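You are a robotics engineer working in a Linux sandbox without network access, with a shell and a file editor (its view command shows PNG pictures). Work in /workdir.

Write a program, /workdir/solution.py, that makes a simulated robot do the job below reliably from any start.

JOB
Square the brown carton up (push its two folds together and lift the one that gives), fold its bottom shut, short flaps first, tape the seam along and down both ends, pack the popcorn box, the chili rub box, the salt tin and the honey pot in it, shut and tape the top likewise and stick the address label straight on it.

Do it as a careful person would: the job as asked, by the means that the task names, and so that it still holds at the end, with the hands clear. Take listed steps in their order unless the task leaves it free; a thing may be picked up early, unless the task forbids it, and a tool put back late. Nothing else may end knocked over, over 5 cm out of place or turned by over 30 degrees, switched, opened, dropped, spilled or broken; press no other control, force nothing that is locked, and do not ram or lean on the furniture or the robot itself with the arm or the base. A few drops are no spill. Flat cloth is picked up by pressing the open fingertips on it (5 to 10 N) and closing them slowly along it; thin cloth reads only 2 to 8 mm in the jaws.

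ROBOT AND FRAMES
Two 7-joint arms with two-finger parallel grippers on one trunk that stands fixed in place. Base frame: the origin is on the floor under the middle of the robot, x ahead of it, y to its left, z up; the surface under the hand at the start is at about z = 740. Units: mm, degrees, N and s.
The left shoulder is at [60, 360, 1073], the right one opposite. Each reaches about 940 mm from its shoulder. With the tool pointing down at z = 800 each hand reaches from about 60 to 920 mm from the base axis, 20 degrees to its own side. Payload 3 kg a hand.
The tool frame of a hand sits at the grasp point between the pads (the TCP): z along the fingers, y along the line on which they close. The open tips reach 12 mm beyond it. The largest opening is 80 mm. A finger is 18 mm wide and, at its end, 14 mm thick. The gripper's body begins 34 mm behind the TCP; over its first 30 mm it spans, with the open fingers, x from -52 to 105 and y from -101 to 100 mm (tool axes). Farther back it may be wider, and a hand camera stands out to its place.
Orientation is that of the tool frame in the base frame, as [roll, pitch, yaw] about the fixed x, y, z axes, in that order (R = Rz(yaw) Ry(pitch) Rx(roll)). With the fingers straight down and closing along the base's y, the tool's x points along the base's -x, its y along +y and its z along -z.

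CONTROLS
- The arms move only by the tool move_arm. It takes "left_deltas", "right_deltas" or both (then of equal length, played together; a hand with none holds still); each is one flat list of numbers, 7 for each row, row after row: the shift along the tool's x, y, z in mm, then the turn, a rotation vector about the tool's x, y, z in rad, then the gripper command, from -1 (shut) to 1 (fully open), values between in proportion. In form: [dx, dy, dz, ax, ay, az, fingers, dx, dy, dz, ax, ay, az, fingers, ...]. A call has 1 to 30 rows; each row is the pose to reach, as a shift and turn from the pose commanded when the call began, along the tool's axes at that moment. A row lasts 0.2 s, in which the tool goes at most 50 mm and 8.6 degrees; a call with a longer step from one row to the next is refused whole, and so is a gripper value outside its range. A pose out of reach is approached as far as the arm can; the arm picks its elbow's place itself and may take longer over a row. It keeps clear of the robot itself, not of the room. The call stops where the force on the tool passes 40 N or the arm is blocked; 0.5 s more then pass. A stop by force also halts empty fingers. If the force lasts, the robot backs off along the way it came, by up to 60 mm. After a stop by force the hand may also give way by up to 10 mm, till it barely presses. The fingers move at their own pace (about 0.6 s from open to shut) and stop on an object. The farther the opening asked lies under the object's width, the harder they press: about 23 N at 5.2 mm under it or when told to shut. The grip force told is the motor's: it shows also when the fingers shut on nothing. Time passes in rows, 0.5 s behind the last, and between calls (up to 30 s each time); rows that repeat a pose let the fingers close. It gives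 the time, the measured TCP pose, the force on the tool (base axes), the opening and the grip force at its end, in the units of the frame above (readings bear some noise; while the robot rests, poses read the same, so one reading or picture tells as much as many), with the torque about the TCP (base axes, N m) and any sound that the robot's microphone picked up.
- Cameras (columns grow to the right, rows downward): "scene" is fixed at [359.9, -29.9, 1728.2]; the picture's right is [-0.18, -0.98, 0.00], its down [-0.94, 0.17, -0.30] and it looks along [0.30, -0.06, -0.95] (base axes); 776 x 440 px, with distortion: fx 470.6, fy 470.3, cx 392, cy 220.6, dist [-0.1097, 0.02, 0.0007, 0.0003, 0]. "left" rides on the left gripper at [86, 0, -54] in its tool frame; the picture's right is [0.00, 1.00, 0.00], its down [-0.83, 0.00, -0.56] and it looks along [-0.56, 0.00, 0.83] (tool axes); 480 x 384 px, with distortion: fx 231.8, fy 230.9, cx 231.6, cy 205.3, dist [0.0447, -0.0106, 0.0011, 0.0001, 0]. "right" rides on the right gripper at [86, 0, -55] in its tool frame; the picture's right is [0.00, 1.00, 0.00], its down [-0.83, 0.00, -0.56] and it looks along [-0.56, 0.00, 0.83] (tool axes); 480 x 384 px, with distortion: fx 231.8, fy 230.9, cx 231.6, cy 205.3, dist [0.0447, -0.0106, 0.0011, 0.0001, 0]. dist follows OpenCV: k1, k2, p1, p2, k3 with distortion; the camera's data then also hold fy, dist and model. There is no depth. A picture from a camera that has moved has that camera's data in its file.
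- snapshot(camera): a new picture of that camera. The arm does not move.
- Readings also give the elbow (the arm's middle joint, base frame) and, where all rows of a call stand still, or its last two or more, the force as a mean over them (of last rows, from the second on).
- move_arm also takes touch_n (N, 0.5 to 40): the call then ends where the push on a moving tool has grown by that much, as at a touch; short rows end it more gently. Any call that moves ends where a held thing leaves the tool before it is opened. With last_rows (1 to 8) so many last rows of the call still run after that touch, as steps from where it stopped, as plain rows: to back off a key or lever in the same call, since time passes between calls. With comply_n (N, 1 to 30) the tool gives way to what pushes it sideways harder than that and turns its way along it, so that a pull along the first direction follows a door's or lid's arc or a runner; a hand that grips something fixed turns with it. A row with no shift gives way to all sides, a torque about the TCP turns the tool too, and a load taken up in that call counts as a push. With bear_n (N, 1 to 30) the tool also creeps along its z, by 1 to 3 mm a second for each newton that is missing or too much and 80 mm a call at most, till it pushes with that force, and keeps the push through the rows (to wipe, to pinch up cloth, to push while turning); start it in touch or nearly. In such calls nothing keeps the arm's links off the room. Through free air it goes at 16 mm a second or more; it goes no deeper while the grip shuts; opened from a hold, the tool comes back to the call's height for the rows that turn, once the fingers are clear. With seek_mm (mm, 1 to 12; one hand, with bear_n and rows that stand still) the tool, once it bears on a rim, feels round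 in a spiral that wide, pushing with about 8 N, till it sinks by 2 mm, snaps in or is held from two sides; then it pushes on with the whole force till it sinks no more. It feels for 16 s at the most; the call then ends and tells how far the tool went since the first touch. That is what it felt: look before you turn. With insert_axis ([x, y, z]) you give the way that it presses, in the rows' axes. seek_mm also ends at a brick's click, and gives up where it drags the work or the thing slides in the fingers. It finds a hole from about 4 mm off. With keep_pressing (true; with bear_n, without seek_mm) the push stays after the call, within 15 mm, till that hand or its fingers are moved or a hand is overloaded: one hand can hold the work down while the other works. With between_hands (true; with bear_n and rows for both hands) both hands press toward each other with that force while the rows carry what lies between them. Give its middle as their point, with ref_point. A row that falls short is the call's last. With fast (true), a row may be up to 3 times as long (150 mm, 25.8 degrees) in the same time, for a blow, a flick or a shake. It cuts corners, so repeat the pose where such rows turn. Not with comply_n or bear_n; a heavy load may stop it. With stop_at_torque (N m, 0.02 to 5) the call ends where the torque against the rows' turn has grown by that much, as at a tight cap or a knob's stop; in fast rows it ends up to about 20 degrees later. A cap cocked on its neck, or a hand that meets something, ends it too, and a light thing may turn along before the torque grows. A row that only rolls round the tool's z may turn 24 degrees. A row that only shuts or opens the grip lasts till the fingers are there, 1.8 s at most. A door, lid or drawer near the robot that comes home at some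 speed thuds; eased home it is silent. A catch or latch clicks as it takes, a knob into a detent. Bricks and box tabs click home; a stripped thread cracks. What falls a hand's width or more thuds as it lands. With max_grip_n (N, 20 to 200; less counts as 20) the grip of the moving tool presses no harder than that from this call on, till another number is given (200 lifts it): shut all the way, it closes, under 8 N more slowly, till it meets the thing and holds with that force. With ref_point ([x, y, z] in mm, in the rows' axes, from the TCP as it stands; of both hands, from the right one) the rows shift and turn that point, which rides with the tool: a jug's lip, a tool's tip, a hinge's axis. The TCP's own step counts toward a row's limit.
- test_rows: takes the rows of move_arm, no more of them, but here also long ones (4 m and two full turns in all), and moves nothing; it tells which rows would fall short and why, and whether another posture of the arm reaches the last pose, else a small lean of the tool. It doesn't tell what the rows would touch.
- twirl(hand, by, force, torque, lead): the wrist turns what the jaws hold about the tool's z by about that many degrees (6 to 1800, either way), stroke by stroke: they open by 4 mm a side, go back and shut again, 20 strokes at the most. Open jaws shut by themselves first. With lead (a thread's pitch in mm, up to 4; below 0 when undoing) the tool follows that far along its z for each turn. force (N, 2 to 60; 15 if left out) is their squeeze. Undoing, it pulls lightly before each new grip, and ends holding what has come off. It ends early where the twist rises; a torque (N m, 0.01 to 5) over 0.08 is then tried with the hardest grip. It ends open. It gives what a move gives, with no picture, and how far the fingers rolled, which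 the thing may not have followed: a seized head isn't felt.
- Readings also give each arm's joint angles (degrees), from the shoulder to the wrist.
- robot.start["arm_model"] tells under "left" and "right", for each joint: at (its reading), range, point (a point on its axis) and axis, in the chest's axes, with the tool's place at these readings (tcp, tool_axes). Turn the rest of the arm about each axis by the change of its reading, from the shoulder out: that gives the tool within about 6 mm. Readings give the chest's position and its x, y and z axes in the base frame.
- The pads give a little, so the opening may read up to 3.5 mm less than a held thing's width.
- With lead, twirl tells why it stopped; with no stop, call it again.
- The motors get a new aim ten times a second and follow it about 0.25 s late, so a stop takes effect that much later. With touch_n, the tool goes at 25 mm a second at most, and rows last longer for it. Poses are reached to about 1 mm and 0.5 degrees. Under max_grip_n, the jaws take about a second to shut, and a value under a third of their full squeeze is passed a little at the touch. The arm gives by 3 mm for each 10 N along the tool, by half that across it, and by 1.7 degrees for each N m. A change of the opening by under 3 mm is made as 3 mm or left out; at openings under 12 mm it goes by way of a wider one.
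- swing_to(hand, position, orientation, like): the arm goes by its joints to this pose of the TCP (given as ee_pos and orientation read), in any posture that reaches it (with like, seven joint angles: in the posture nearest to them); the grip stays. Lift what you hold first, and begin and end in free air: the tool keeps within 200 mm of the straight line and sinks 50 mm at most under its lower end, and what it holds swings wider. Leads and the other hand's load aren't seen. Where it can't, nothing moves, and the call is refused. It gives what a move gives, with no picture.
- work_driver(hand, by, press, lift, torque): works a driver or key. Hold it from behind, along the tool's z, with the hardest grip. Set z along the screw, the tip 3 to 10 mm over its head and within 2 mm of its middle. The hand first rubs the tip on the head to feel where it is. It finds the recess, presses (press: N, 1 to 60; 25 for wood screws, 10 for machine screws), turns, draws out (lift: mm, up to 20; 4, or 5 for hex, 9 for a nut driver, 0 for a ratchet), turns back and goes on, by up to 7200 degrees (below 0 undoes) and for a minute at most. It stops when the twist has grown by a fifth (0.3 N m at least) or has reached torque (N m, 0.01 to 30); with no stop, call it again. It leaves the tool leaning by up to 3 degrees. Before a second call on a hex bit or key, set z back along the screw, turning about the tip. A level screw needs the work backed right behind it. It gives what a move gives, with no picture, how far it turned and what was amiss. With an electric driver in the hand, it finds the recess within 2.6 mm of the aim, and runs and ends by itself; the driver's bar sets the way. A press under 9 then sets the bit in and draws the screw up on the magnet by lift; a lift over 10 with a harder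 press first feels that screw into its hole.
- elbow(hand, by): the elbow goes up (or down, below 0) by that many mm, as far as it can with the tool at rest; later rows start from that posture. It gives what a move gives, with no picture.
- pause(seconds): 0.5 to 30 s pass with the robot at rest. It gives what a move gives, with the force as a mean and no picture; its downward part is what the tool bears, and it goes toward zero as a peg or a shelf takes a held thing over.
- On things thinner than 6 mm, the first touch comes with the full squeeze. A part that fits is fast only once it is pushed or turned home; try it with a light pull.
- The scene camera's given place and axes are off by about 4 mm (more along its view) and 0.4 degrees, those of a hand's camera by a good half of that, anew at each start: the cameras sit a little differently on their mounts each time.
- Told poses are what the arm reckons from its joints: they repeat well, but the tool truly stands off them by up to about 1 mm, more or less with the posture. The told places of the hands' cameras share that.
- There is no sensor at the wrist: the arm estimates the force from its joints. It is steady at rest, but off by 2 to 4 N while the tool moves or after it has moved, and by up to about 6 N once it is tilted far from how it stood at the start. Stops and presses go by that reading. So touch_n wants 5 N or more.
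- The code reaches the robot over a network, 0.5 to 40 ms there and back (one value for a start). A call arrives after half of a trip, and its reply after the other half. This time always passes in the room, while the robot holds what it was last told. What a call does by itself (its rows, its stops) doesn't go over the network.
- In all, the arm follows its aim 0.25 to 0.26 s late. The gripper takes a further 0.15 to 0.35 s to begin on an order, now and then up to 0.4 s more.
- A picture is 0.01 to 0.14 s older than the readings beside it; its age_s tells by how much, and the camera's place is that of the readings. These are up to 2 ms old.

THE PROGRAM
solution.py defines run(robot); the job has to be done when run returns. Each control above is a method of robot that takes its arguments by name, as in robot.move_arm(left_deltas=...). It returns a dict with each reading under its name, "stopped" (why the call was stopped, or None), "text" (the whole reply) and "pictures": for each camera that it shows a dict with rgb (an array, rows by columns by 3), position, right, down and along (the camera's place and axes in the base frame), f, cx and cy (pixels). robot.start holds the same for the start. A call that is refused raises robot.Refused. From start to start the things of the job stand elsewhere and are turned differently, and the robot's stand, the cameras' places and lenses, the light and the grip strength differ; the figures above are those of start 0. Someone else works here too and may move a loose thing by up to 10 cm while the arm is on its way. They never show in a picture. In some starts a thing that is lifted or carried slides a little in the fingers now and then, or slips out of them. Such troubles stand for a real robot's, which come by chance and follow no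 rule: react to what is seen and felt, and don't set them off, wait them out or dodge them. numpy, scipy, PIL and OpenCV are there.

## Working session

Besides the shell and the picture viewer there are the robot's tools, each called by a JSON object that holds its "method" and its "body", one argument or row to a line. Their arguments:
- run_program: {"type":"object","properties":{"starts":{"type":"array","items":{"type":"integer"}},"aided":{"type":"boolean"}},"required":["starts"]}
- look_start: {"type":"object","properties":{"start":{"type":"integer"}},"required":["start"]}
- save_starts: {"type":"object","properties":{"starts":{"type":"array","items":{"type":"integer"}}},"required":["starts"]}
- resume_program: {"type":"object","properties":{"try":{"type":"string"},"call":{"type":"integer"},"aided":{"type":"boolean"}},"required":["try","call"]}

Start 0 reads:
time: 0.0
left_ee_pos: [645.9, 206.8, 1015.3]
left_orientation: [180.0, 0.0, -180.0]
left_force: [0.0, 0.0, 0.0]
left_ft_torque: [0.0, 0.0, 0.0]
left_width: 80.0
left_finger_force: 0.0
left_joint angles: [9.7, 12.9, 5.3, 110.2, -1.4, 56.9, 15.6]
left_elbow: [207.1, 327.1, 1363.2]
right_ee_pos: [549.7, -339.5, 1004.7]
right_orientation: [180.0, 0.0, 180.0]
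right_force: [0.0, 0.0, 0.0]
right_ft_torque: [0.0, 0.0, 0.0]
right_width: 80.0
right_finger_force: 0.0
right_joint angles: [2.1, -5.0, 0.3, 134.9, 0.1, 50.1, 2.3]
right_elbow: [115.1, -358.0, 1394.9]
chest position: [0.1, -0.2, 1072.9]
chest axes: [[1.0, 0.0004, 0.0], [-0.0004, 1.0, 0.0], [0.0, 0.0, 1.0]]
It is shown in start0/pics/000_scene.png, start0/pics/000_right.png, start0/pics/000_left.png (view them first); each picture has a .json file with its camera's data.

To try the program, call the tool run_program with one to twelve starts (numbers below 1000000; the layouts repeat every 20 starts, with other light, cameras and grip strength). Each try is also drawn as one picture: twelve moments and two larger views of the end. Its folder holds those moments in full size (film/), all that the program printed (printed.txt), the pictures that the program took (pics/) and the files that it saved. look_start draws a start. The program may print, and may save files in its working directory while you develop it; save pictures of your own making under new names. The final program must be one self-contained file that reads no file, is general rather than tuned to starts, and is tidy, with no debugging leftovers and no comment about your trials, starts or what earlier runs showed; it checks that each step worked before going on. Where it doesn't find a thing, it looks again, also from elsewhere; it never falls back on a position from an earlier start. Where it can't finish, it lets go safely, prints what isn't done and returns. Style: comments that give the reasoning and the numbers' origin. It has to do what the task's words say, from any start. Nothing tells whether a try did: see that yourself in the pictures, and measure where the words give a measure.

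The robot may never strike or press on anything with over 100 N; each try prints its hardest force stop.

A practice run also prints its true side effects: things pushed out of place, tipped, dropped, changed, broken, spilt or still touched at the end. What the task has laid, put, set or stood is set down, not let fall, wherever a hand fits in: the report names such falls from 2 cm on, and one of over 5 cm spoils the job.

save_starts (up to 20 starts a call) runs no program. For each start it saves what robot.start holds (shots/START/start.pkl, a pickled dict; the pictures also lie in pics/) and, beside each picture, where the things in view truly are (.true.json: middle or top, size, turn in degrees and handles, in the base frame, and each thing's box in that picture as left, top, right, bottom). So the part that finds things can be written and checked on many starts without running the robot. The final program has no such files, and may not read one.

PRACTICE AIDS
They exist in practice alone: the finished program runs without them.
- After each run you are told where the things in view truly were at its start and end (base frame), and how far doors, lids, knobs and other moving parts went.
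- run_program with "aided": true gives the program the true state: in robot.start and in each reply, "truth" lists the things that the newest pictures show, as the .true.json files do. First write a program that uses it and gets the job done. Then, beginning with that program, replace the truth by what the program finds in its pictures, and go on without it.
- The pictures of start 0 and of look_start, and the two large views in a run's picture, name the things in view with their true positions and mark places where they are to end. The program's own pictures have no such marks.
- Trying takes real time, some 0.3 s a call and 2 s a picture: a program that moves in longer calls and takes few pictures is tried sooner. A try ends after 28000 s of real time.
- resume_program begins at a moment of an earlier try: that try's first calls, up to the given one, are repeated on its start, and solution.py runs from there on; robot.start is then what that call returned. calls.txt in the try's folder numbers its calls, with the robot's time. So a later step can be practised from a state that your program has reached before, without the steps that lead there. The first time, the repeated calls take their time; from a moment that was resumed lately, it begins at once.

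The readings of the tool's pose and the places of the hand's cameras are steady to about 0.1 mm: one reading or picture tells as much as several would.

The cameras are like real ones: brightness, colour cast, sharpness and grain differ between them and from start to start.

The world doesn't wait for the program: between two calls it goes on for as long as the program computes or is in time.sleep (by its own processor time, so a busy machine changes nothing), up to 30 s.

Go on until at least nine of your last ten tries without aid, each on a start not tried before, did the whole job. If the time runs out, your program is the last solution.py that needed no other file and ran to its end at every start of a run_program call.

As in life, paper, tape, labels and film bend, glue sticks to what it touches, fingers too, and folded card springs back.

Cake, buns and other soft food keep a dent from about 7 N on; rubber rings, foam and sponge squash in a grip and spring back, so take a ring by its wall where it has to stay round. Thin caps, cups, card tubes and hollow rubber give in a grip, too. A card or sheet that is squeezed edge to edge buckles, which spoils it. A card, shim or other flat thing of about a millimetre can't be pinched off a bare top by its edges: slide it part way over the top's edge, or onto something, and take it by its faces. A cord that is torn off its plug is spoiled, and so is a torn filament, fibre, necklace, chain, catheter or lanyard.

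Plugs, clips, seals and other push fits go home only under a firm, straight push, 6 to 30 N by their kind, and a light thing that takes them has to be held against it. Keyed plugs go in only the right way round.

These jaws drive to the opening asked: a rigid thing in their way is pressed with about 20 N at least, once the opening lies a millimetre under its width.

```bash
cd /workdir; ls -laR . | head -50; cat start0/pics/*.json; nproc; free -g; python3 -V; pip list 2>/dev/null | head -50
```

```text
.:
total 16
drwxr-xr-x  4 agent agent 4096 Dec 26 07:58 .
drwxr-xr-x 22 root  root  4096 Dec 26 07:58 ..
drwxr-xr-x  2 agent agent 4096 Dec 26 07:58 pics
drwxr-xr-x  3 agent agent 4096 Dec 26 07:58 start0

./pics:
total 8
drwxr-xr-x 2 agent agent 4096 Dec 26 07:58 .
drwxr-xr-x 4 agent agent 4096 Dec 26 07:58 ..

./start0:
total 12
drwxr-xr-x 3 agent agent 4096 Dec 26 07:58 .
drwxr-xr-x 4 agent agent 4096 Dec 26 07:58 ..
drwxr-xr-x 2 agent agent 4096 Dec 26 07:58 pics

./start0/pics:
total 1024
drwxr-xr-x 2 agent agent   4096 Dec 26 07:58 .
drwxr-xr-x 3 agent agent   4096 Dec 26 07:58 ..
-rw-r--r-- 1 agent agent    268 Jan  1  1970 000_left.json
-rw-r--r-- 1 agent agent 235859 Jan  1  1970 000_left.png
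-rw-r--r-- 1 agent agent    271 Jan  1  1970 000_right.json
-rw-r--r-- 1 agent agent 283954 Jan  1  1970 000_right.png
-rw-r--r-- 1 agent agent    272 Jan  1  1970 000_scene.json
-rw-r--r-- 1 agent agent 501232 Jan  1  1970 000_scene.png
{"position": [560.2, 207.8, 1069.9], "right": [-0.0008, 1.0, -0.0005], "down": [0.8267, 0.001, 0.5627], "along": [0.5627, 0.0, -0.8267], "f": 231.8, "cx": 231.6, "cy": 205.3, "fy": 230.9, "dist": [0.0447, -0.0106, 0.0011, 0.0001, 0], "model": "radial", "age_s": 0.108}{"position": [463.7, -339.3, 1059.9], "right": [-0.0, 1.0, -0.0003], "down": [0.8269, 0.0002, 0.5624], "along": [0.5624, -0.0003, -0.8269], "f": 231.8, "cx": 231.6, "cy": 205.3, "fy": 230.9, "dist": [0.0447, -0.0106, 0.0011, 0.0001, 0], "model": "radial", "age_s": 0.122}{"position": [359.9, -29.9, 1728.2], "right": [-0.1803, -0.9836, 0.0], "down": [-0.9368, 0.1718, -0.3048], "along": [0.2998, -0.055, -0.9524], "f": 470.6, "cx": 392.0, "cy": 220.6, "fy": 470.3, "dist": [-0.1097, 0.02, 0.0007, 0.0003, 0], "model": "radial", "age_s": 0.103}2
               total        used        free      shared  buff/cache   available
Mem:               3           0           3           0           0           3
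Swap:              0           0           0
Python 3.13.15
```

View /workdir/start0/pics/000_scene.png

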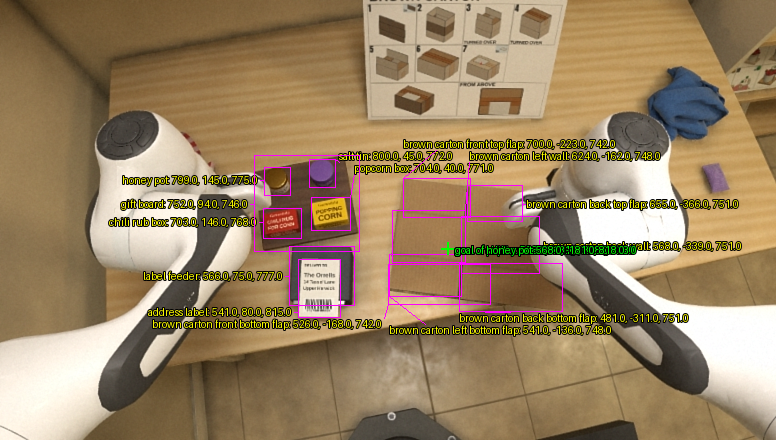

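View /workdir/start0/pics/000_right.png

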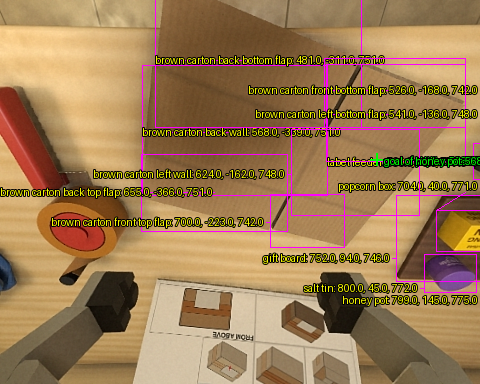

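View /workdir/start0/pics/000_left.png

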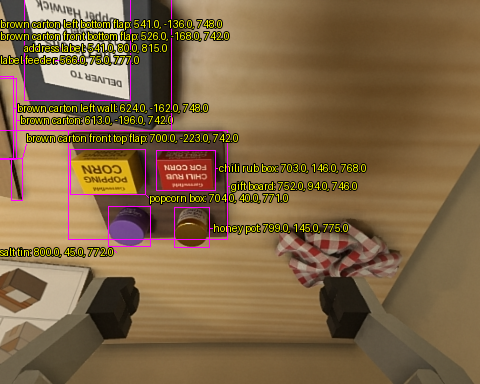

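{"method": "save_starts", "body": {
  "starts": [0,1,2,3,4,5,6,7,8,9,10,11,12,13,14,15,16,17,18,19]
}}

```text
shots/0: start.pkl, pics/000_scene.true.json, pics/000_right.true.json, pics/000_left.true.json
shots/1: start.pkl, pics/000_scene.true.json, pics/000_right.true.json, pics/000_left.true.json
shots/2: start.pkl, pics/000_scene.true.json, pics/000_right.true.json, pics/000_left.true.json
shots/3: start.pkl, pics/000_scene.true.json, pics/000_right.true.json, pics/000_left.true.json
shots/4: start.pkl, pics/000_scene.true.json, pics/000_right.true.json, pics/000_left.true.json
shots/5: start.pkl, pics/000_scene.true.json, pics/000_right.true.json, pics/000_left.true.json
shots/6: start.pkl, pics/000_scene.true.json, pics/000_right.true.json, pics/000_left.true.json
shots/7: start.pkl, pics/000_scene.true.json, pics/000_right.true.json, pics/000_left.true.json
shots/8: start.pkl, pics/000_scene.true.json, pics/000_right.true.json, pics/000_left.true.json
shots/9: start.pkl, pics/000_scene.true.json, pics/000_right.true.json, pics/000_left.true.json
shots/10: start.pkl, pics/000_scene.true.json, pics/000_right.true.json, pics/000_left.true.json
shots/11: start.pkl, pics/000_scene.true.json, pics/000_right.true.json, pics/000_left.true.json
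shots/12: start.pkl, pics/000_scene.true.json, pics/000_right.true.json, pics/000_left.true.json
shots/13: start.pkl, pics/000_scene.true.json, pics/000_right.true.json, pics/000_left.true.json
shots/14: start.pkl, pics/000_scene.true.json, pics/000_right.true.json, pics/000_left.true.json
shots/15: start.pkl, pics/000_scene.true.json, pics/000_right.true.json, pics/000_left.true.json
shots/16: start.pkl, pics/000_scene.true.json, pics/000_right.true.json, pics/000_left.true.json
shots/17: start.pkl, pics/000_scene.true.json, pics/000_right.true.json, pics/000_left.true.json
shots/18: start.pkl, pics/000_scene.true.json, pics/000_right.true.json, pics/000_left.true.json
shots/19: start.pkl, pics/000_scene.true.json, pics/000_right.true.json, pics/000_left.true.json
```

{"method": "look_start", "body": {
  "start": 1
}}

```text
time: 0.0
left_ee_pos: [531.7, 140.5, 978.3]
left_orientation: [180.0, 0.0, -180.0]
left_force: [0.0, 0.0, 0.0]
left_ft_torque: [0.0, 0.0, 0.0]
left_width: 79.9
left_finger_force: 0.0
left_joint angles: [19.9, 2.2, 5.1, 130.6, -0.2, 47.2, 25.2]
left_elbow: [146.1, 321.0, 1386.0]
right_ee_pos: [593.6, -246.9, 1065.4]
right_orientation: [180.0, -0.1, -179.9]
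right_force: [0.0, 0.0, 0.0]
right_ft_torque: [0.0, 0.0, 0.0]
right_width: 79.9
right_finger_force: 0.2
right_joint angles: [7.3, 0.0, 4.6, 119.4, 0.0, 60.7, 11.8]
right_elbow: [140.9, -343.1, 1388.9]
chest position: [-0.1, -0.1, 1072.9]
chest axes: [[1.0, 0.0004, 0.0], [-0.0004, 1.0, 0.0], [0.0, 0.0, 1.0]]
pictures: runs/002_start1/pics/000_scene.png, runs/002_start1/pics/000_right.png, runs/002_start1/pics/000_left.png
```

```bash
cd /workdir; ls -R shots/0; cat shots/0/pics/000_scene.true.json; echo; cat shots/0/pics/000_right.true.json; python3 -c "
import pickle
d=pickle.load(open('shots/0/start.pkl','rb'))
for k,v in d.items():
    if k=='pictures':
        for c,p in v.items(): print(c,{a:(b if a!='rgb' else b.shape) for a,b in p.items()})
    else: print(k,v)
"
```

```text
shots/0:
pics
start.pkl

shots/0/pics:
000_left.json
000_left.png
000_left.true.json
000_right.json
000_right.png
000_right.true.json
000_scene.json
000_scene.png
000_scene.true.json
{"time_s": 0.0, "things": [{"name": "brown carton", "centre": [613.0, -196.0, 742.0], "size": [220.0, 106.0, 4.0], "yaw": -108.0, "tilt": 0, "foot_top_z": [740.0, 743.0]}, {"name": "popcorn box", "centre": [704.0, 40.0, 771.0], "size": [72.0, 50.0, 38.0], "yaw": -89.0, "tilt": 0, "foot_top_z": [752.0, 790.0], "box": [311, 197, 350, 230]}, {"name": "brown carton inside", "top": [568.0, -181.0, 818.0], "size": [208.0, 138.0], "yaw": -108.0}, {"name": "chili rub box", "centre": [703.0, 146.0, 768.0], "size": [72.0, 46.0, 32.0], "yaw": -89.0, "tilt": 0, "foot_top_z": [752.0, 784.0], "box": [263, 208, 301, 238]}, {"name": "salt tin", "centre": [800.0, 45.0, 772.0], "size": [53.0, 53.0, 40.0], "yaw": -89.0, "tilt": 0, "foot_top_z": [752.0, 792.0], "box": [309, 159, 335, 187]}, {"name": "honey pot", "centre": [799.0, 145.0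, 775.0], "size": [49.0, 49.0, 46.0], "yaw": -89.0, "tilt": 0, "foot_top_z": [752.0, 798.0], "box": [264, 167, 290, 195]}, {"name": "address label", "centre": [541.0, 80.0, 815.0], "size": [76.0, 114.0, 0.0], "yaw": -101.0, "tilt": 0, "foot_top_z": [814.0, 816.0], "box": [298, 259, 340, 317]}, {"name": "brown carton back wall", "centre": [568.0, -339.0, 751.0], "moves": "turns", "axis": [-0.95, 0.3, 0.0], "pivot": [534.0, -443.0, 749.0], "now": 178.0, "shut_open": [90.0, 0.0], "box": [461, 216, 539, 273]}, {"name": "brown carton back bottom flap", "centre": [481.0, -311.0, 751.0], "handles": [[442.0, -336.0, 751.0]], "moves": "turns", "axis": [-0.3, -0.95, 0.0], "pivot": [517.0, -322.0, 751.0], "now": 0.0, "shut_open": [90.0, 0.0], "box": [459, 263, 562, 311]}, {"name": "brown carton back top flap", "centre": [655.0, -366.0, 751.0], "handles": [[683.0, -375.0, 751.0]], "moves": "turns", "axis": [0.3, 0.95, 0.0], "pivot": [618.0, -355.0, 751.0], "now": 0.0, "shut_open": [90.0, 0.0], "box": [467, 185, 522, 221]}, {"name": "label feeder", "centre": [566.0, 75.0, 777.0], "size": [120.0, 118.0, 75.0], "yaw": -101.0, "tilt": 0, "foot_top_z": [740.0, 815.0], "box": [289, 246, 354, 305]}, {"name": "gift board", "centre": [752.0, 94.0, 746.0], "size": [210.0, 190.0, 12.0], "yaw": -89.0, "tilt": 0, "foot_top_z": [740.0, 752.0], "box": [254, 155, 359, 251]}, {"name": "brown carton front bottom flap", "centre": [526.0, -168.0, 742.0], "handles": [[509.0, -125.0, 742.0]], "moves": "turns", "axis": [0.3, 0.95, 0.0], "pivot": [563.0, -180.0, 742.0], "now": 0.0, "shut_open": [90.0, 0.0], "box": [388, 264, 490, 304]}, {"name": "brown carton left wall", "centre": [624.0, -162.0, 748.0], "moves": "turns", "axis": [-0.95, 0.3, 0.0], "pivot": [601.0, -234.0, 749.0], "now": 2.0, "shut_open":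 [90.0, 0.0], "box": [392, 210, 465, 262]}, {"name": "brown carton front top flap", "centre": [700.0, -223.0, 742.0], "handles": [[729.0, -233.0, 742.0]], "moves": "turns", "axis": [-0.3, -0.95, 0.0], "pivot": [664.0, -212.0, 742.0], "now": 0.0, "shut_open": [90.0, 0.0], "box": [403, 178, 470, 217]}, {"name": "brown carton left bottom flap", "centre": [541.0, -136.0, 748.0], "handles": [[505.0, -150.0, 749.0]], "moves": "turns", "axis": [-0.3, -0.95, 0.03], "pivot": [577.0, -147.0, 748.0], "now": 0.0, "shut_open": [90.0, 0.0], "box": [389, 254, 461, 296]}]}
{"time_s": 0.0, "things": [{"name": "brown carton", "centre": [613.0, -196.0, 742.0], "size": [220.0, 106.0, 4.0], "yaw": -108.0, "tilt": 0, "foot_top_z": [740.0, 743.0]}, {"name": "popcorn box", "centre": [704.0, 40.0, 771.0], "size": [72.0, 50.0, 38.0], "yaw": -89.0, "tilt": 0, "foot_top_z": [752.0, 790.0], "box": [436, 210, 494, 251]}, {"name": "brown carton inside", "top": [568.0, -181.0, 818.0], "size": [208.0, 138.0], "yaw": -108.0}, {"name": "chili rub box", "centre": [703.0, 146.0, 768.0], "size": [72.0, 46.0, 32.0], "yaw": -89.0, "tilt": 0, "foot_top_z": [752.0, 784.0]}, {"name": "salt tin", "centre": [800.0, 45.0, 772.0], "size": [53.0, 53.0, 40.0], "yaw": -89.0, "tilt": 0, "foot_top_z": [752.0, 792.0], "box": [424, 254, 476, 292]}, {"name": "honey pot", "centre": [799.0, 145.0, 775.0], "size": [49.0, 49.0, 46.0], "yaw": -89.0, "tilt": 0, "foot_top_z": [752.0, 798.0], "box": [481, 258, 495, 282]}, {"name": "address label", "centre": [541.0, 80.0, 815.0], "size": [76.0, 114.0, 0.0], "yaw": -101.0, "tilt": 0, "foot_top_z": [814.0, 816.0]}, {"name": "brown carton back wall", "centre": [568.0, -339.0, 751.0], "moves": "turns", "axis": [-0.95, 0.3, 0.0], "pivot": [534.0, -443.0, 749.0], "now": 178.0, "shut_open":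 [90.0, 0.0], "box": [142, 65, 327, 195]}, {"name": "brown carton back bottom flap", "centre": [481.0, -311.0, 751.0], "handles": [[442.0, -336.0, 751.0]], "moves": "turns", "axis": [-0.3, -0.95, 0.0], "pivot": [517.0, -322.0, 751.0], "now": 0.0, "shut_open": [90.0, 0.0], "box": [155, -2, 361, 127]}, {"name": "brown carton back top flap", "centre": [655.0, -366.0, 751.0], "handles": [[683.0, -375.0, 751.0]], "moves": "turns", "axis": [0.3, 0.95, 0.0], "pivot": [618.0, -355.0, 751.0], "now": 0.0, "shut_open": [90.0, 0.0], "box": [141, 154, 287, 231]}, {"name": "label feeder", "centre": [566.0, 75.0, 777.0], "size": [120.0, 118.0, 75.0], "yaw": -101.0, "tilt": 0, "foot_top_z": [740.0, 815.0], "box": [473, 143, 494, 179]}, {"name": "gift board", "centre": [752.0, 94.0, 746.0], "size": [210.0, 190.0, 12.0], "yaw": -89.0, "tilt": 0, "foot_top_z": [740.0, 752.0], "box": [396, 195, 495, 281]}, {"name": "brown carton front bottom flap", "centre": [526.0, -168.0, 742.0], "handles": [[509.0, -125.0, 742.0]], "moves": "turns", "axis": [0.3, 0.95, 0.0], "pivot": [563.0, -180.0, 742.0], "now": 0.0, "shut_open": [90.0, 0.0], "box": [324, 58, 465, 127]}, {"name": "brown carton left wall", "centre": [624.0, -162.0, 748.0], "moves": "turns", "axis": [-0.95, 0.3, 0.0], "pivot": [601.0, -234.0, 749.0], "now": 2.0, "shut_open": [90.0, 0.0], "box": [291, 129, 419, 215]}, {"name": "brown carton front top flap", "centre": [700.0, -223.0, 742.0], "handles": [[729.0, -233.0, 742.0]], "moves": "turns", "axis": [-0.3, -0.95, 0.0], "pivot": [664.0, -212.0, 742.0], "now": 0.0, "shut_open": [90.0, 0.0], "box": [270, 194, 344, 247]}, {"name": "brown carton left bottom flap", "centre": [541.0, -136.0, 748.0], "handles": [[505.0, -150.0, 749.0]], "moves": "turns", "axis": [-0.3, -0.95, 0.03], "pivot": [577.0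, -147.0, 748.0], "now": 0.0, "shut_open": [90.0, 0.0], "box": [326, 64, 465, 161]}]}stopped None
text time: 0.0
left_ee_pos: [645.9, 206.8, 1015.3]
left_orientation: [180.0, 0.0, -180.0]
left_force: [0.0, 0.0, 0.0]
left_ft_torque: [0.0, 0.0, 0.0]
left_width: 80.0
left_finger_force: 0.0
left_joint angles: [9.7, 12.9, 5.3, 110.2, -1.4, 56.9, 15.6]
left_elbow: [207.1, 327.1, 1363.2]
right_ee_pos: [549.7, -339.5, 1004.7]
right_orientation: [180.0, 0.0, 180.0]
right_force: [0.0, 0.0, 0.0]
right_ft_torque: [0.0, 0.0, 0.0]
right_width: 80.0
right_finger_force: 0.0
right_joint angles: [2.1, -5.0, 0.3, 134.9, 0.1, 50.1, 2.3]
right_elbow: [115.1, -358.0, 1394.9]
chest position: [0.1, -0.2, 1072.9]
chest axes: [[1.0, 0.0004, 0.0], [-0.0004, 1.0, 0.0], [0.0, 0.0, 1.0]]
time 0.0
left_ee_pos [645.9, 206.8, 1015.3]
left_orientation [180.0, 0.0, -180.0]
left_force [0.0, 0.0, 0.0]
left_ft_torque [0.0, 0.0, 0.0]
left_width 80.0
left_finger_force 0.0
left_joint angles [9.7, 12.9, 5.3, 110.2, -1.4, 56.9, 15.6]
left_elbow [207.1, 327.1, 1363.2]
right_ee_pos [549.7, -339.5, 1004.7]
right_orientation [180.0, 0.0, 180.0]
right_force [0.0, 0.0, 0.0]
right_ft_torque [0.0, 0.0, 0.0]
right_width 80.0
right_finger_force 0.0
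right_joint angles [2.1, -5.0, 0.3, 134.9, 0.1, 50.1, 2.3]
right_elbow [115.1, -358.0, 1394.9]
chest position [0.1, -0.2, 1072.9]
chest axes [[1.0, 0.0004, 0.0], [-0.0004, 1.0, 0.0], [0.0, 0.0, 1.0]]
scene {'position': array([ 359.9,  -29.9, 1728.2]), 'right': array([-0.1803, -0.9836,  0.    ]), 'down': array([-0.9368,  0.1718, -0.3048]), 'along': array([ 0.2998, -0.055 , -0.9524]), 'f': 470.6, 'cx': 392.0, 'cy': 220.6, 'fy': 470.3, 'dist': array([-0.1097,  0.02  ,  0.0007,  0.0003,  0.    ]), 'model': 'radial', 'age_s': 0.103, 'rgb': (440, 776, 3)}
right {'position': array([ 463.7, -339.3, 1059.9]), 'right': array([-0.e+00,  1.e+00, -3.e-04]), 'down': array([8.269e-01, 2.000e-04, 5.624e-01]), 'along': array([ 5.624e-01, -3.000e-04, -8.269e-01]), 'f': 231.8, 'cx': 231.6, 'cy': 205.3, 'fy': 230.9, 'dist': array([ 0.0447, -0.0106,  0.0011,  0.0001,  0.    ]), 'model': 'radial', 'age_s': 0.122, 'rgb': (384, 480, 3)}
left {'position': array([ 560.2,  207.8, 1069.9]), 'right': array([-8.e-04,  1.e+00, -5.e-04]), 'down': array([0.8267, 0.001 , 0.5627]), 'along': array([ 0.5627,  0.    , -0.8267]), 'f': 231.8, 'cx': 231.6, 'cy': 205.3, 'fy': 230.9, 'dist': array([ 0.0447, -0.0106,  0.0011,  0.0001,  0.    ]), 'model': 'radial', 'age_s': 0.108, 'rgb': (384, 480, 3)}
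arm_model {'left': {'at': [9.66, 12.95, 5.31, 110.16, -1.42, 56.94, 15.63], 'range': [[-164.0, 164.0], [-99.0, 99.0], [-164.0, 164.0], [6.0, 174.0], [-164.0, 164.0], [-33.0, 179.0], [-209.0, 119.0]], 'point': [[60.0, 360.0, 0.0], [60.0, 360.0, 0.0], [129.8, 348.1, 308.0], [207.4, 327.1, 289.6], [561.3, 230.4, 149.3], [561.3, 230.4, 149.3], [646.1, 206.7, 42.3]], 'axis': [[0.0, 0.0, -1.0], [0.1679, 0.9858, 0.0], [-0.2209, 0.0376, -0.9746], [0.2561, 0.9664, -0.0207], [-0.8072, 0.2256, 0.5454], [0.2692, 0.9631, 0.0], [-0.0002, 0.0, 1.0]], 'slides': [False, False, False, False, False, False, False], 'tcp': [646.1, 206.7, -57.7], 'tool_axes': [[-1.0, -0.0002, -0.0002], [-0.0002, 1.0, 0.0], [0.0002, 0.0, -1.0]]}, 'right': {'at': [2.05, -5.0, 0.31, 134.92, 0.06, 50.07, 2.34], 'range': [[-164.0, 164.0], [-99.0, 99.0], [-164.0, 164.0], [6.0, 174.0], [-164.0, 164.0], [-33.0, 179.0], [-209.0, 119.0]], 'point': [[60.0, -360.0, 0.0], [60.0, -360.0, 0.0], [32.5, -361.0, 314.8], [114.6, -357.6, 322.0], [461.7, -343.4, 138.8], [461.7, -343.4, 138.8], [549.7, -339.8, 31.8]], 'axis': [[0.0, 0.0, 1.0], [-0.0358, 0.9994, 0.0], [-0.0871, -0.0031, 0.9962], [-0.0411, 0.9992, -0.0005], [0.7663, 0.0313, -0.6417], [-0.0404, 0.9992, 0.0004], [0.0001, 0.0004, -1.0]], 'slides': [False, False, False, False, False, False, False], 'tcp': [549.7, -339.8, -68.2], 'tool_axes': [[-1.0, 0.0004, -0.0001], [0.0004, 1.0, 0.0004], [0.0001, 0.0004, -1.0]]}}
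```

View /workdir/runs/002_start1/pics/000_scene.png

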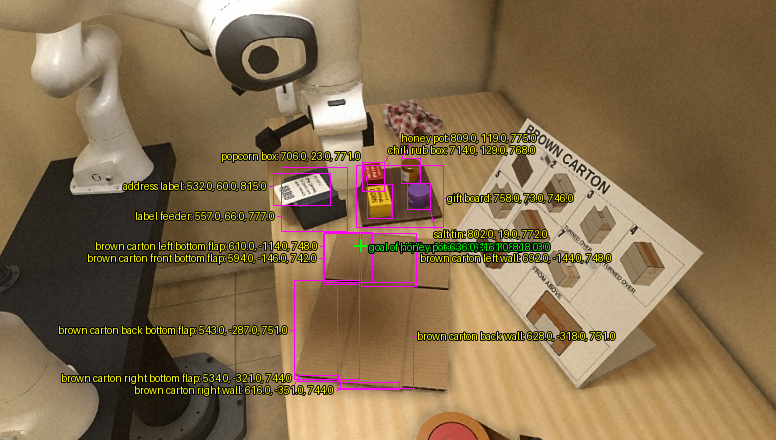

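```bash
cd /workdir; mkdir -p v; cat > sheet.py <<'E'
import pickle,numpy as np,json
from PIL import Image,ImageDraw
for g in range(0,20,6):
    W=Image.new('RGB',(776*2,440*3))
    for i,s in enumerate(range(g,min(g+6,20))):
        d=pickle.load(open(f'shots/{s}/start.pkl','rb'))
        im=Image.fromarray(d['pictures']['scene']['rgb']); ImageDraw.Draw(im).text((5,5),str(s),fill=(255,0,0))
        W.paste(im,((i%2)*776,(i//2)*440))
    W.save(f'v/sheet{g}.png')
for s in range(20):
    d=pickle.load(open(f'shots/{s}/start.pkl','rb'))
    p=d['pictures']['scene']
    print(s,p['position'],p['along'],p['f'],p['rgb'].shape,d['left_ee_pos'],d['right_ee_pos'],d['chest position'], d['pictures']['left']['f'],d['pictures']['left']['rgb'].shape)
for s in range(20):
    T={}
    for c in ('scene','left','right'):
        for t in json.load(open(f'shots/{s}/pics/000_{c}.true.json'))['things']: T[t['name']]=t
    print(s)
    for n,t in T.items():
        if 'flap' in n or 'wall' in n: continue
        print('   ',n,t.get('centre',t.get('top')),t.get('size'),t.get('yaw'),t.get('foot_top_z'), t.get('handles',''))
E
python3 sheet.py
```

```text
0 [ 359.9  -29.9 1728.2] [ 0.2998 -0.055  -0.9524] 470.6 (440, 776, 3) [645.9, 206.8, 1015.3] [549.7, -339.5, 1004.7] [0.1, -0.2, 1072.9] 231.8 (384, 480, 3)
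1 [ 541.7 -816.8 1468.8] [ 0.1768  0.7289 -0.6614] 466.8 (440, 776, 3) [531.7, 140.5, 978.3] [593.6, -246.9, 1065.4] [-0.1, -0.1, 1072.9] 231.8 (384, 480, 3)
2 [  15.7 -585.1 1322.8] [ 0.6868  0.4936 -0.5336] 487.0 (440, 776, 3) [518.7, 105.9, 1047.6] [484.4, -321.8, 1052.7] [0.1, -0.0, 1072.9] 231.8 (384, 480, 3)
3 [ 227.5 -749.4 1382.6] [ 0.4634  0.6295 -0.6237] 531.5 (440, 776, 3) [626.5, 202.8, 1065.0] [553.5, -370.7, 1008.1] [0.1, 0.0, 1073.1] 231.8 (384, 480, 3)
4 [ 486.8 -903.4 1354.3] [ 0.1818  0.8234 -0.5375] 493.7 (440, 776, 3) [657.7, 200.7, 1005.4] [510.8, -255.9, 1000.5] [-0.1, 0.0, 1072.9] 231.8 (384, 480, 3)
5 [ -18.6 -738.6 1691.6] [ 0.5781  0.4716 -0.6659] 545.8 (440, 776, 3) [536.9, 146.6, 986.4] [504.7, -306.2, 1037.3] [-0.0, -0.2, 1073.0] 231.8 (384, 480, 3)
6 [ 517.1 -670.3 1610.9] [ 0.1704  0.5614 -0.8098] 427.2 (440, 776, 3) [654.8, 173.8, 1041.8] [451.2, -248.9, 1068.9] [0.1, -0.0, 1073.1] 231.8 (384, 480, 3)
7 [ 186.6 -636.1 1489.5] [ 0.5156  0.489  -0.7036] 545.8 (440, 776, 3) [490.1, 185.9, 1029.8] [519.4, -334.7, 1059.4] [0.1, 0.0, 1073.1] 231.8 (384, 480, 3)
8 [  577.9 -1181.   1657.2] [ 0.0365  0.7909 -0.6108] 545.8 (440, 776, 3) [632.2, 143.8, 1020.2] [543.8, -371.0, 999.5] [-0.1, -0.0, 1073.0] 231.8 (384, 480, 3)
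9 [ 128.3  388.1 1927. ] [ 0.4024 -0.4387 -0.8035] 545.8 (440, 776, 3) [663.5, 153.7, 1038.8] [552.1, -351.2, 977.2] [0.0, -0.3, 1073.2] 231.8 (384, 480, 3)
10 [ 156.7 -975.4 1626.3] [ 0.4216  0.6476 -0.6348] 545.8 (440, 776, 3) [621.5, 170.3, 1016.1] [604.6, -346.4, 1024.7] [-0.1, -0.2, 1072.9] 231.8 (384, 480, 3)
11 [ 164.9 -663.9 1440.6] [ 0.5391  0.5431 -0.6437] 545.8 (440, 776, 3) [524.1, 167.7, 1048.0] [595.1, -248.1, 1071.5] [0.1, 0.0, 1073.1] 231.8 (384, 480, 3)
12 [ 491.9 -729.7 1576.6] [ 0.1502  0.6301 -0.7619] 435.5 (440, 776, 3) [653.3, 250.7, 1001.3] [487.9, -260.2, 1086.1] [-0.1, 0.1, 1073.2] 231.8 (384, 480, 3)
13 [ 460.  -640.2 1585.7] [ 0.3174  0.5175 -0.7946] 456.5 (440, 776, 3) [573.4, 174.9, 997.0] [458.2, -302.6, 1044.3] [0.0, 0.0, 1072.9] 231.8 (384, 480, 3)
14 [ 288.5  -48.2 1732. ] [ 0.3906 -0.0426 -0.9196] 489.3 (440, 776, 3) [544.2, 127.5, 1071.0] [584.1, -338.5, 985.2] [-0.1, -0.0, 1073.0] 231.8 (384, 480, 3)
15 [ 7.000e-01 -9.872e+02  1.579e+03] [ 0.5448  0.6299 -0.5536] 545.8 (440, 776, 3) [544.1, 218.1, 1049.9] [569.5, -359.1, 1003.9] [-0.0, -0.1, 1072.9] 231.8 (384, 480, 3)
16 [ 322.3 -646.5 1585.7] [ 0.3839  0.5284 -0.7573] 474.8 (440, 776, 3) [505.5, 192.0, 1006.7] [637.2, -261.8, 996.4] [0.1, 0.1, 1073.1] 231.8 (384, 480, 3)
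17 [  307.5 -1122.6  1622.1] [ 0.2844  0.757  -0.5883] 545.8 (440, 776, 3) [580.6, 193.8, 1026.7] [501.5, -281.8, 999.1] [-0.1, 0.0, 1072.9] 231.8 (384, 480, 3)
18 [ 418.9 -868.1 1374. ] [ 0.2265  0.776  -0.5886] 449.4 (440, 776, 3) [678.1, 154.6, 1007.3] [501.0, -338.4, 1078.1] [-0.1, -0.1, 1073.1] 231.8 (384, 480, 3)
19 [  308.6 -1026.3  1742. ] [ 0.3223  0.6603 -0.6783] 545.8 (440, 776, 3) [589.9, 176.7, 989.9] [569.0, -345.9, 1038.9] [-0.1, 0.1, 1073.0] 231.8 (384, 480, 3)
0
    brown carton [613.0, -196.0, 742.0] [220.0, 106.0, 4.0] -108.0 [740.0, 743.0] 
    popcorn box [704.0, 40.0, 771.0] [72.0, 50.0, 38.0] -89.0 [752.0, 790.0] 
    brown carton inside [568.0, -181.0, 818.0] [208.0, 138.0] -108.0 None 
    chili rub box [703.0, 146.0, 768.0] [72.0, 46.0, 32.0] -89.0 [752.0, 784.0] 
    salt tin [800.0, 45.0, 772.0] [53.0, 53.0, 40.0] -89.0 [752.0, 792.0] 
    honey pot [799.0, 145.0, 775.0] [49.0, 49.0, 46.0] -89.0 [752.0, 798.0] 
    address label [541.0, 80.0, 815.0] [76.0, 114.0, 0.0] -101.0 [814.0, 816.0] 
    label feeder [566.0, 75.0, 777.0] [120.0, 118.0, 75.0] -101.0 [740.0, 815.0] 
    gift board [752.0, 94.0, 746.0] [210.0, 190.0, 12.0] -89.0 [740.0, 752.0] 
1
    brown carton [680.0, -177.0, 742.0] [220.0, 106.0, 4.0] -110.0 [740.0, 743.0] 
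    popcorn box [706.0, 23.0, 771.0] [72.0, 50.0, 38.0] -94.0 [752.0, 790.0] 
    brown carton inside [636.0, -161.0, 818.0] [208.0, 138.0] -110.0 None 
    chili rub box [714.0, 129.0, 768.0] [72.0, 46.0, 32.0] -94.0 [752.0, 784.0] 
    salt tin [802.0, 19.0, 772.0] [53.0, 53.0, 40.0] -94.0 [752.0, 792.0] 
    honey pot [809.0, 119.0, 775.0] [49.0, 49.0, 46.0] -94.0 [752.0, 798.0] 
    address label [532.0, 60.0, 815.0] [76.0, 114.0, 0.0] -76.0 [814.0, 816.0] 
    label feeder [557.0, 66.0, 777.0] [120.0, 118.0, 75.0] -76.0 [740.0, 815.0] 
    gift board [758.0, 73.0, 746.0] [210.0, 190.0, 12.0] -94.0 [740.0, 752.0] 
2
    brown carton [612.0, -204.0, 742.0] [220.0, 106.0, 4.0] -107.0 [740.0, 743.0] 
    popcorn box [711.0, 32.0, 771.0] [72.0, 50.0, 38.0] -91.0 [752.0, 790.0] 
    brown carton inside [567.0, -190.0, 818.0] [208.0, 138.0] -107.0 None 
    chili rub box [712.0, 138.0, 768.0] [72.0, 46.0, 32.0] -91.0 [752.0, 784.0] 
    salt tin [807.0, 34.0, 772.0] [53.0, 53.0, 40.0] -91.0 [752.0, 792.0] 
    honey pot [808.0, 134.0, 775.0] [49.0, 49.0, 46.0] -91.0 [752.0, 798.0] 
    address label [551.0, 49.0, 815.0] [76.0, 114.0, 0.0] -92.0 [814.0, 816.0] 
    label feeder [577.0, 48.0, 777.0] [120.0, 118.0, 75.0] -92.0 [740.0, 815.0] 
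3
    brown carton [612.0, -211.0, 742.0] [220.0, 106.0, 4.0] -81.0 [740.0, 743.0] 
    popcorn box [699.0, 35.0, 771.0] [72.0, 50.0, 38.0] -89.0 [752.0, 790.0] 
    brown carton inside [565.0, -218.0, 818.0] [208.0, 138.0] -81.0 None 
    chili rub box [698.0, 141.0, 768.0] [72.0, 46.0, 32.0] -89.0 [752.0, 784.0] 
    salt tin [795.0, 39.0, 772.0] [53.0, 53.0, 40.0] -89.0 [752.0, 792.0] 
    honey pot [794.0, 139.0, 775.0] [49.0, 49.0, 46.0] -89.0 [752.0, 798.0] 
    address label [520.0, 43.0, 815.0] [76.0, 114.0, 0.0] -74.0 [814.0, 816.0] 
4
    brown carton [614.0, -172.0, 742.0] [220.0, 106.0, 4.0] -104.0 [740.0, 743.0] 
    popcorn box [706.0, 43.0, 771.0] [72.0, 50.0, 38.0] -97.0 [752.0, 790.0] 
    brown carton inside [568.0, -160.0, 818.0] [208.0, 138.0] -104.0 None 
    chili rub box [718.0, 148.0, 768.0] [72.0, 46.0, 32.0] -97.0 [752.0, 784.0] 
    salt tin [801.0, 34.0, 772.0] [53.0, 53.0, 40.0] -97.0 [752.0, 792.0] 
    honey pot [813.0, 134.0, 775.0] [49.0, 49.0, 46.0] -97.0 [752.0, 798.0] 
    address label [523.0, 71.0, 815.0] [76.0, 114.0, 0.0] -88.0 [814.0, 816.0] 
    label feeder [548.0, 71.0, 777.0] [120.0, 118.0, 75.0] -88.0 [740.0, 815.0] 
    gift board [760.0, 90.0, 746.0] [210.0, 190.0, 12.0] -97.0 [740.0, 752.0] 
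5
    brown carton [680.0, -177.0, 742.0] [220.0, 106.0, 4.0] -126.0 [740.0, 743.0] 
    popcorn box [701.0, 49.0, 771.0] [72.0, 50.0, 38.0] -104.0 [752.0, 790.0] 
    brown carton inside [642.0, -150.0, 818.0] [208.0, 138.0] -126.0 None 
    chili rub box [727.0, 152.0, 768.0] [72.0, 46.0, 32.0] -104.0 [752.0, 784.0] 
    salt tin [795.0, 28.0, 772.0] [53.0, 53.0, 40.0] -104.0 [752.0, 792.0] 
    honey pot [819.0, 125.0, 775.0] [49.0, 49.0, 46.0] -104.0 [752.0, 798.0] 
    address label [513.0, 32.0, 815.0] [76.0, 114.0, 0.0] -76.0 [814.0, 816.0] 
    label feeder [538.0, 38.0, 777.0] [120.0, 118.0, 75.0] -76.0 [740.0, 815.0] 
    gift board [760.0, 89.0, 746.0] [210.0, 190.0, 12.0] -104.0 [740.0, 752.0] 
6
    brown carton [645.0, -200.0, 742.0] [220.0, 106.0, 4.0] -74.0 [740.0, 743.0] 
    popcorn box [686.0, 33.0, 771.0] [72.0, 50.0, 38.0] -101.0 [752.0, 790.0] 
    brown carton inside [600.0, -213.0, 818.0] [208.0, 138.0] -74.0 None 
    chili rub box [706.0, 137.0, 768.0] [72.0, 46.0, 32.0] -101.0 [752.0, 784.0] 
    salt tin [781.0, 18.0, 772.0] [53.0, 53.0, 40.0] -101.0 [752.0, 792.0] 
    honey pot [800.0, 116.0, 775.0] [49.0, 49.0, 46.0] -101.0 [752.0, 798.0] 
    address label [513.0, 78.0, 815.0] [76.0, 114.0, 0.0] -90.0 [814.0, 816.0] 
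    label feeder [539.0, 78.0, 777.0] [120.0, 118.0, 75.0] -90.0 [740.0, 815.0] 
    gift board [743.0, 76.0, 746.0] [210.0, 190.0, 12.0] -101.0 [740.0, 752.0] 
    napkin [883.0, 410.0, 762.0] None None None 
7
    brown carton [670.0, -190.0, 742.0] [220.0, 106.0, 4.0] -100.0 [740.0, 743.0] 
    popcorn box [705.0, 12.0, 771.0] [72.0, 50.0, 38.0] -95.0 [752.0, 790.0] 
    brown carton inside [624.0, -182.0, 818.0] [208.0, 138.0] -100.0 None 
    chili rub box [714.0, 118.0, 768.0] [72.0, 46.0, 32.0] -95.0 [752.0, 784.0] 
    salt tin [801.0, 7.0, 772.0] [53.0, 53.0, 40.0] -95.0 [752.0, 792.0] 
    honey pot [810.0, 106.0, 775.0] [49.0, 49.0, 46.0] -95.0 [752.0, 798.0] 
    address label [537.0, 69.0, 815.0] [76.0, 114.0, 0.0] -103.0 [814.0, 816.0] 
    label feeder [562.0, 63.0, 777.0] [120.0, 118.0, 75.0] -103.0 [740.0, 815.0] 
8
    brown carton [569.0, -193.0, 742.0] [220.0, 106.0, 4.0] -75.0 [740.0, 743.0] 
    popcorn box [695.0, 52.0, 771.0] [72.0, 50.0, 38.0] -89.0 [752.0, 790.0] 
    brown carton inside [524.0, -205.0, 818.0] [208.0, 138.0] -75.0 None 
    chili rub box [694.0, 158.0, 768.0] [72.0, 46.0, 32.0] -89.0 [752.0, 784.0] 
    salt tin [791.0, 56.0, 772.0] [53.0, 53.0, 40.0] -89.0 [752.0, 792.0] 
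    honey pot [790.0, 156.0, 775.0] [49.0, 49.0, 46.0] -89.0 [752.0, 798.0] 
    address label [526.0, 79.0, 815.0] [76.0, 114.0, 0.0] -107.0 [814.0, 816.0] 
    label feeder [551.0, 71.0, 777.0] [120.0, 118.0, 75.0] -107.0 [740.0, 815.0] 
    gift board [743.0, 105.0, 746.0] [210.0, 190.0, 12.0] -89.0 [740.0, 752.0] 
9
    brown carton [604.0, -187.0, 742.0] [220.0, 106.0, 4.0] -97.0 [740.0, 743.0] 
    popcorn box [711.0, 8.0, 771.0] [72.0, 50.0, 38.0] -92.0 [752.0, 790.0] 
    brown carton inside [557.0, -182.0, 818.0] [208.0, 138.0] -97.0 None 
    chili rub box [716.0, 114.0, 768.0] [72.0, 46.0, 32.0] -92.0 [752.0, 784.0] 
    salt tin [807.0, 7.0, 772.0] [53.0, 53.0, 40.0] -92.0 [752.0, 792.0] 
    honey pot [811.0, 107.0, 775.0] [49.0, 49.0, 46.0] -92.0 [752.0, 798.0] 
    address label [519.0, 20.0, 815.0] [76.0, 114.0, 0.0] -70.0 [814.0, 816.0] 
    label feeder [544.0, 29.0, 777.0] [120.0, 118.0, 75.0] -70.0 [740.0, 815.0] 
    red tape gun [659.0, -544.0, 769.0] [307.0, 125.0, 58.0] -5.0 [740.0, 798.0] [[565.0, -554.0, 769.0]]
10
    brown carton [650.0, -186.0, 742.0] [220.0, 106.0, 4.0] -121.0 [740.0, 743.0] 
    popcorn box [709.0, 42.0, 771.0] [72.0, 50.0, 38.0] -104.0 [752.0, 790.0] 
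    brown carton inside [610.0, -162.0, 818.0] [208.0, 138.0] -121.0 None 
    chili rub box [733.0, 145.0, 768.0] [72.0, 46.0, 32.0] -104.0 [752.0, 784.0] 
    salt tin [803.0, 23.0, 772.0] [53.0, 53.0, 40.0] -104.0 [752.0, 792.0] 
    honey pot [826.0, 120.0, 775.0] [49.0, 49.0, 46.0] -104.0 [752.0, 798.0] 
    address label [534.0, 68.0, 815.0] [76.0, 114.0, 0.0] -107.0 [814.0, 816.0] 
    label feeder [559.0, 60.0, 777.0] [120.0, 118.0, 75.0] -107.0 [740.0, 815.0] 
    gift board [768.0, 83.0, 746.0] [210.0, 190.0, 12.0] -104.0 [740.0, 752.0] 
11
    brown carton [634.0, -165.0, 742.0] [220.0, 106.0, 4.0] -80.0 [740.0, 743.0] 
    popcorn box [698.0, 51.0, 771.0] [72.0, 50.0, 38.0] -99.0 [752.0, 790.0] 
    brown carton inside [587.0, -173.0, 818.0] [208.0, 138.0] -80.0 None 
    chili rub box [715.0, 155.0, 768.0] [72.0, 46.0, 32.0] -99.0 [752.0, 784.0] 
    salt tin [793.0, 38.0, 772.0] [53.0, 53.0, 40.0] -99.0 [752.0, 792.0] 
    honey pot [809.0, 137.0, 775.0] [49.0, 49.0, 46.0] -99.0 [752.0, 798.0] 
    address label [511.0, 47.0, 815.0] [76.0, 114.0, 0.0] -93.0 [814.0, 816.0] 
    label feeder [537.0, 45.0, 777.0] [120.0, 118.0, 75.0] -93.0 [740.0, 815.0] 
12
    popcorn box [712.0, 45.0, 771.0] [72.0, 50.0, 38.0] -99.0 [752.0, 790.0] 
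    brown carton inside [548.0, -209.0, 818.0] [208.0, 138.0] -61.0 None 
    chili rub box [728.0, 149.0, 768.0] [72.0, 46.0, 32.0] -99.0 [752.0, 784.0] 
    salt tin [807.0, 33.0, 772.0] [53.0, 53.0, 40.0] -99.0 [752.0, 792.0] 
    honey pot [823.0, 131.0, 775.0] [49.0, 49.0, 46.0] -99.0 [752.0, 798.0] 
    address label [531.0, 34.0, 815.0] [76.0, 114.0, 0.0] -97.0 [814.0, 816.0] 
    gift board [767.0, 90.0, 746.0] [210.0, 190.0, 12.0] -99.0 [740.0, 752.0] 
    label feeder [557.0, 31.0, 777.0] [120.0, 118.0, 75.0] -97.0 [740.0, 815.0] 
    napkin [883.0, 410.0, 762.0] None None None 
13
    brown carton [678.0, -187.0, 742.0] [220.0, 106.0, 4.0] -100.0 [740.0, 743.0] 
    popcorn box [698.0, 26.0, 771.0] [72.0, 50.0, 38.0] -93.0 [752.0, 790.0] 
    brown carton inside [632.0, -179.0, 818.0] [208.0, 138.0] -100.0 None 
    chili rub box [703.0, 132.0, 768.0] [72.0, 46.0, 32.0] -93.0 [752.0, 784.0] 
    salt tin [794.0, 24.0, 772.0] [53.0, 53.0, 40.0] -93.0 [752.0, 792.0] 
    honey pot [799.0, 124.0, 775.0] [49.0, 49.0, 46.0] -93.0 [752.0, 798.0] 
    address label [525.0, 61.0, 815.0] [76.0, 114.0, 0.0] -112.0 [814.0, 816.0] 
    label feeder [549.0, 51.0, 777.0] [120.0, 118.0, 75.0] -112.0 [740.0, 815.0] 
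    gift board [749.0, 77.0, 746.0] [210.0, 190.0, 12.0] -93.0 [740.0, 752.0] 
14
    brown carton [629.0, -185.0, 742.0] [220.0, 106.0, 4.0] -90.0 [740.0, 743.0] 
    popcorn box [700.0, 32.0, 771.0] [72.0, 50.0, 38.0] -90.0 [752.0, 790.0] 
    brown carton inside [581.0, -185.0, 818.0] [208.0, 138.0] -90.0 None 
    chili rub box [700.0, 138.0, 768.0] [72.0, 46.0, 32.0] -90.0 [752.0, 784.0] 
    salt tin [796.0, 35.0, 772.0] [53.0, 53.0, 40.0] -90.0 [752.0, 792.0] 
    honey pot [796.0, 135.0, 775.0] [49.0, 49.0, 46.0] -90.0 [752.0, 798.0] 
    address label [537.0, 60.0, 815.0] [76.0, 114.0, 0.0] -90.0 [814.0, 816.0] 
    label feeder [563.0, 60.0, 777.0] [120.0, 118.0, 75.0] -90.0 [740.0, 815.0] 
    red tape gun [659.0, -559.0, 769.0] [307.0, 125.0, 58.0] 0.0 [740.0, 798.0] [[565.0, -577.0, 769.0]]
15
    brown carton [616.0, -185.0, 742.0] [220.0, 106.0, 4.0] -81.0 [740.0, 743.0] 
    popcorn box [706.0, 39.0, 771.0] [72.0, 50.0, 38.0] -100.0 [752.0, 790.0] 
    brown carton inside [569.0, -193.0, 818.0] [208.0, 138.0] -81.0 None 
    chili rub box [724.0, 143.0, 768.0] [72.0, 46.0, 32.0] -100.0 [752.0, 784.0] 
    salt tin [801.0, 25.0, 772.0] [53.0, 53.0, 40.0] -100.0 [752.0, 792.0] 
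    honey pot [818.0, 124.0, 775.0] [49.0, 49.0, 46.0] -100.0 [752.0, 798.0] 
    address label [546.0, 82.0, 815.0] [76.0, 114.0, 0.0] -85.0 [814.0, 816.0] 
    label feeder [572.0, 84.0, 777.0] [120.0, 118.0, 75.0] -85.0 [740.0, 815.0] 
    red tape gun [657.0, -564.0, 769.0] [307.0, 125.0, 58.0] 7.0 [740.0, 798.0] [[567.0, -593.0, 769.0]]
16
    brown carton [624.0, -167.0, 742.0] [220.0, 106.0, 4.0] -99.0 [740.0, 743.0] 
    popcorn box [709.0, 34.0, 771.0] [72.0, 50.0, 38.0] -96.0 [752.0, 790.0] 
    brown carton inside [578.0, -160.0, 818.0] [208.0, 138.0] -99.0 None 
    chili rub box [721.0, 139.0, 768.0] [72.0, 46.0, 32.0] -96.0 [752.0, 784.0] 
    salt tin [805.0, 26.0, 772.0] [53.0, 53.0, 40.0] -96.0 [752.0, 792.0] 
    honey pot [816.0, 125.0, 775.0] [49.0, 49.0, 46.0] -96.0 [752.0, 798.0] 
    address label [541.0, 83.0, 815.0] [76.0, 114.0, 0.0] -85.0 [814.0, 816.0] 
    label feeder [567.0, 85.0, 777.0] [120.0, 118.0, 75.0] -85.0 [740.0, 815.0] 
17
    brown carton [623.0, -195.0, 742.0] [220.0, 106.0, 4.0] -102.0 [740.0, 743.0] 
    popcorn box [691.0, 44.0, 771.0] [72.0, 50.0, 38.0] -94.0 [752.0, 790.0] 
    brown carton inside [577.0, -185.0, 818.0] [208.0, 138.0] -102.0 None 
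    chili rub box [699.0, 150.0, 768.0] [72.0, 46.0, 32.0] -94.0 [752.0, 784.0] 
    salt tin [787.0, 40.0, 772.0] [53.0, 53.0, 40.0] -94.0 [752.0, 792.0] 
    honey pot [794.0, 140.0, 775.0] [49.0, 49.0, 46.0] -94.0 [752.0, 798.0] 
    address label [506.0, 85.0, 815.0] [76.0, 114.0, 0.0] -97.0 [814.0, 816.0] 
    label feeder [532.0, 82.0, 777.0] [120.0, 118.0, 75.0] -97.0 [740.0, 815.0] 
18
    brown carton [585.0, -218.0, 742.0] [220.0, 106.0, 4.0] -96.0 [740.0, 743.0] 
    popcorn box [695.0, 21.0, 771.0] [72.0, 50.0, 38.0] -101.0 [752.0, 790.0] 
    brown carton inside [538.0, -213.0, 818.0] [208.0, 138.0] -96.0 None 
    chili rub box [715.0, 125.0, 768.0] [72.0, 46.0, 32.0] -101.0 [752.0, 784.0] 
    salt tin [790.0, 6.0, 772.0] [53.0, 53.0, 40.0] -101.0 [752.0, 792.0] 
    honey pot [809.0, 104.0, 775.0] [49.0, 49.0, 46.0] -101.0 [752.0, 798.0] 
    address label [528.0, 35.0, 815.0] [76.0, 114.0, 0.0] -99.0 [814.0, 816.0] 
    gift board [752.0, 64.0, 746.0] [210.0, 190.0, 12.0] -101.0 [740.0, 752.0] 
    label feeder [554.0, 31.0, 777.0] [120.0, 118.0, 75.0] -99.0 [740.0, 815.0] 
19
    brown carton [658.0, -201.0, 742.0] [220.0, 106.0, 4.0] -83.0 [740.0, 743.0] 
    popcorn box [705.0, 30.0, 771.0] [72.0, 50.0, 38.0] -96.0 [752.0, 790.0] 
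    brown carton inside [612.0, -206.0, 818.0] [208.0, 138.0] -83.0 None 
    chili rub box [716.0, 135.0, 768.0] [72.0, 46.0, 32.0] -96.0 [752.0, 784.0] 
    salt tin [801.0, 23.0, 772.0] [53.0, 53.0, 40.0] -96.0 [752.0, 792.0] 
    honey pot [812.0, 122.0, 775.0] [49.0, 49.0, 46.0] -96.0 [752.0, 798.0] 
    address label [525.0, 31.0, 815.0] [76.0, 114.0, 0.0] -82.0 [814.0, 816.0] 
    label feeder [551.0, 35.0, 777.0] [120.0, 118.0, 75.0] -82.0 [740.0, 815.0] 
    gift board [758.0, 77.0, 746.0] [210.0, 190.0, 12.0] -96.0 [740.0, 752.0] 
```

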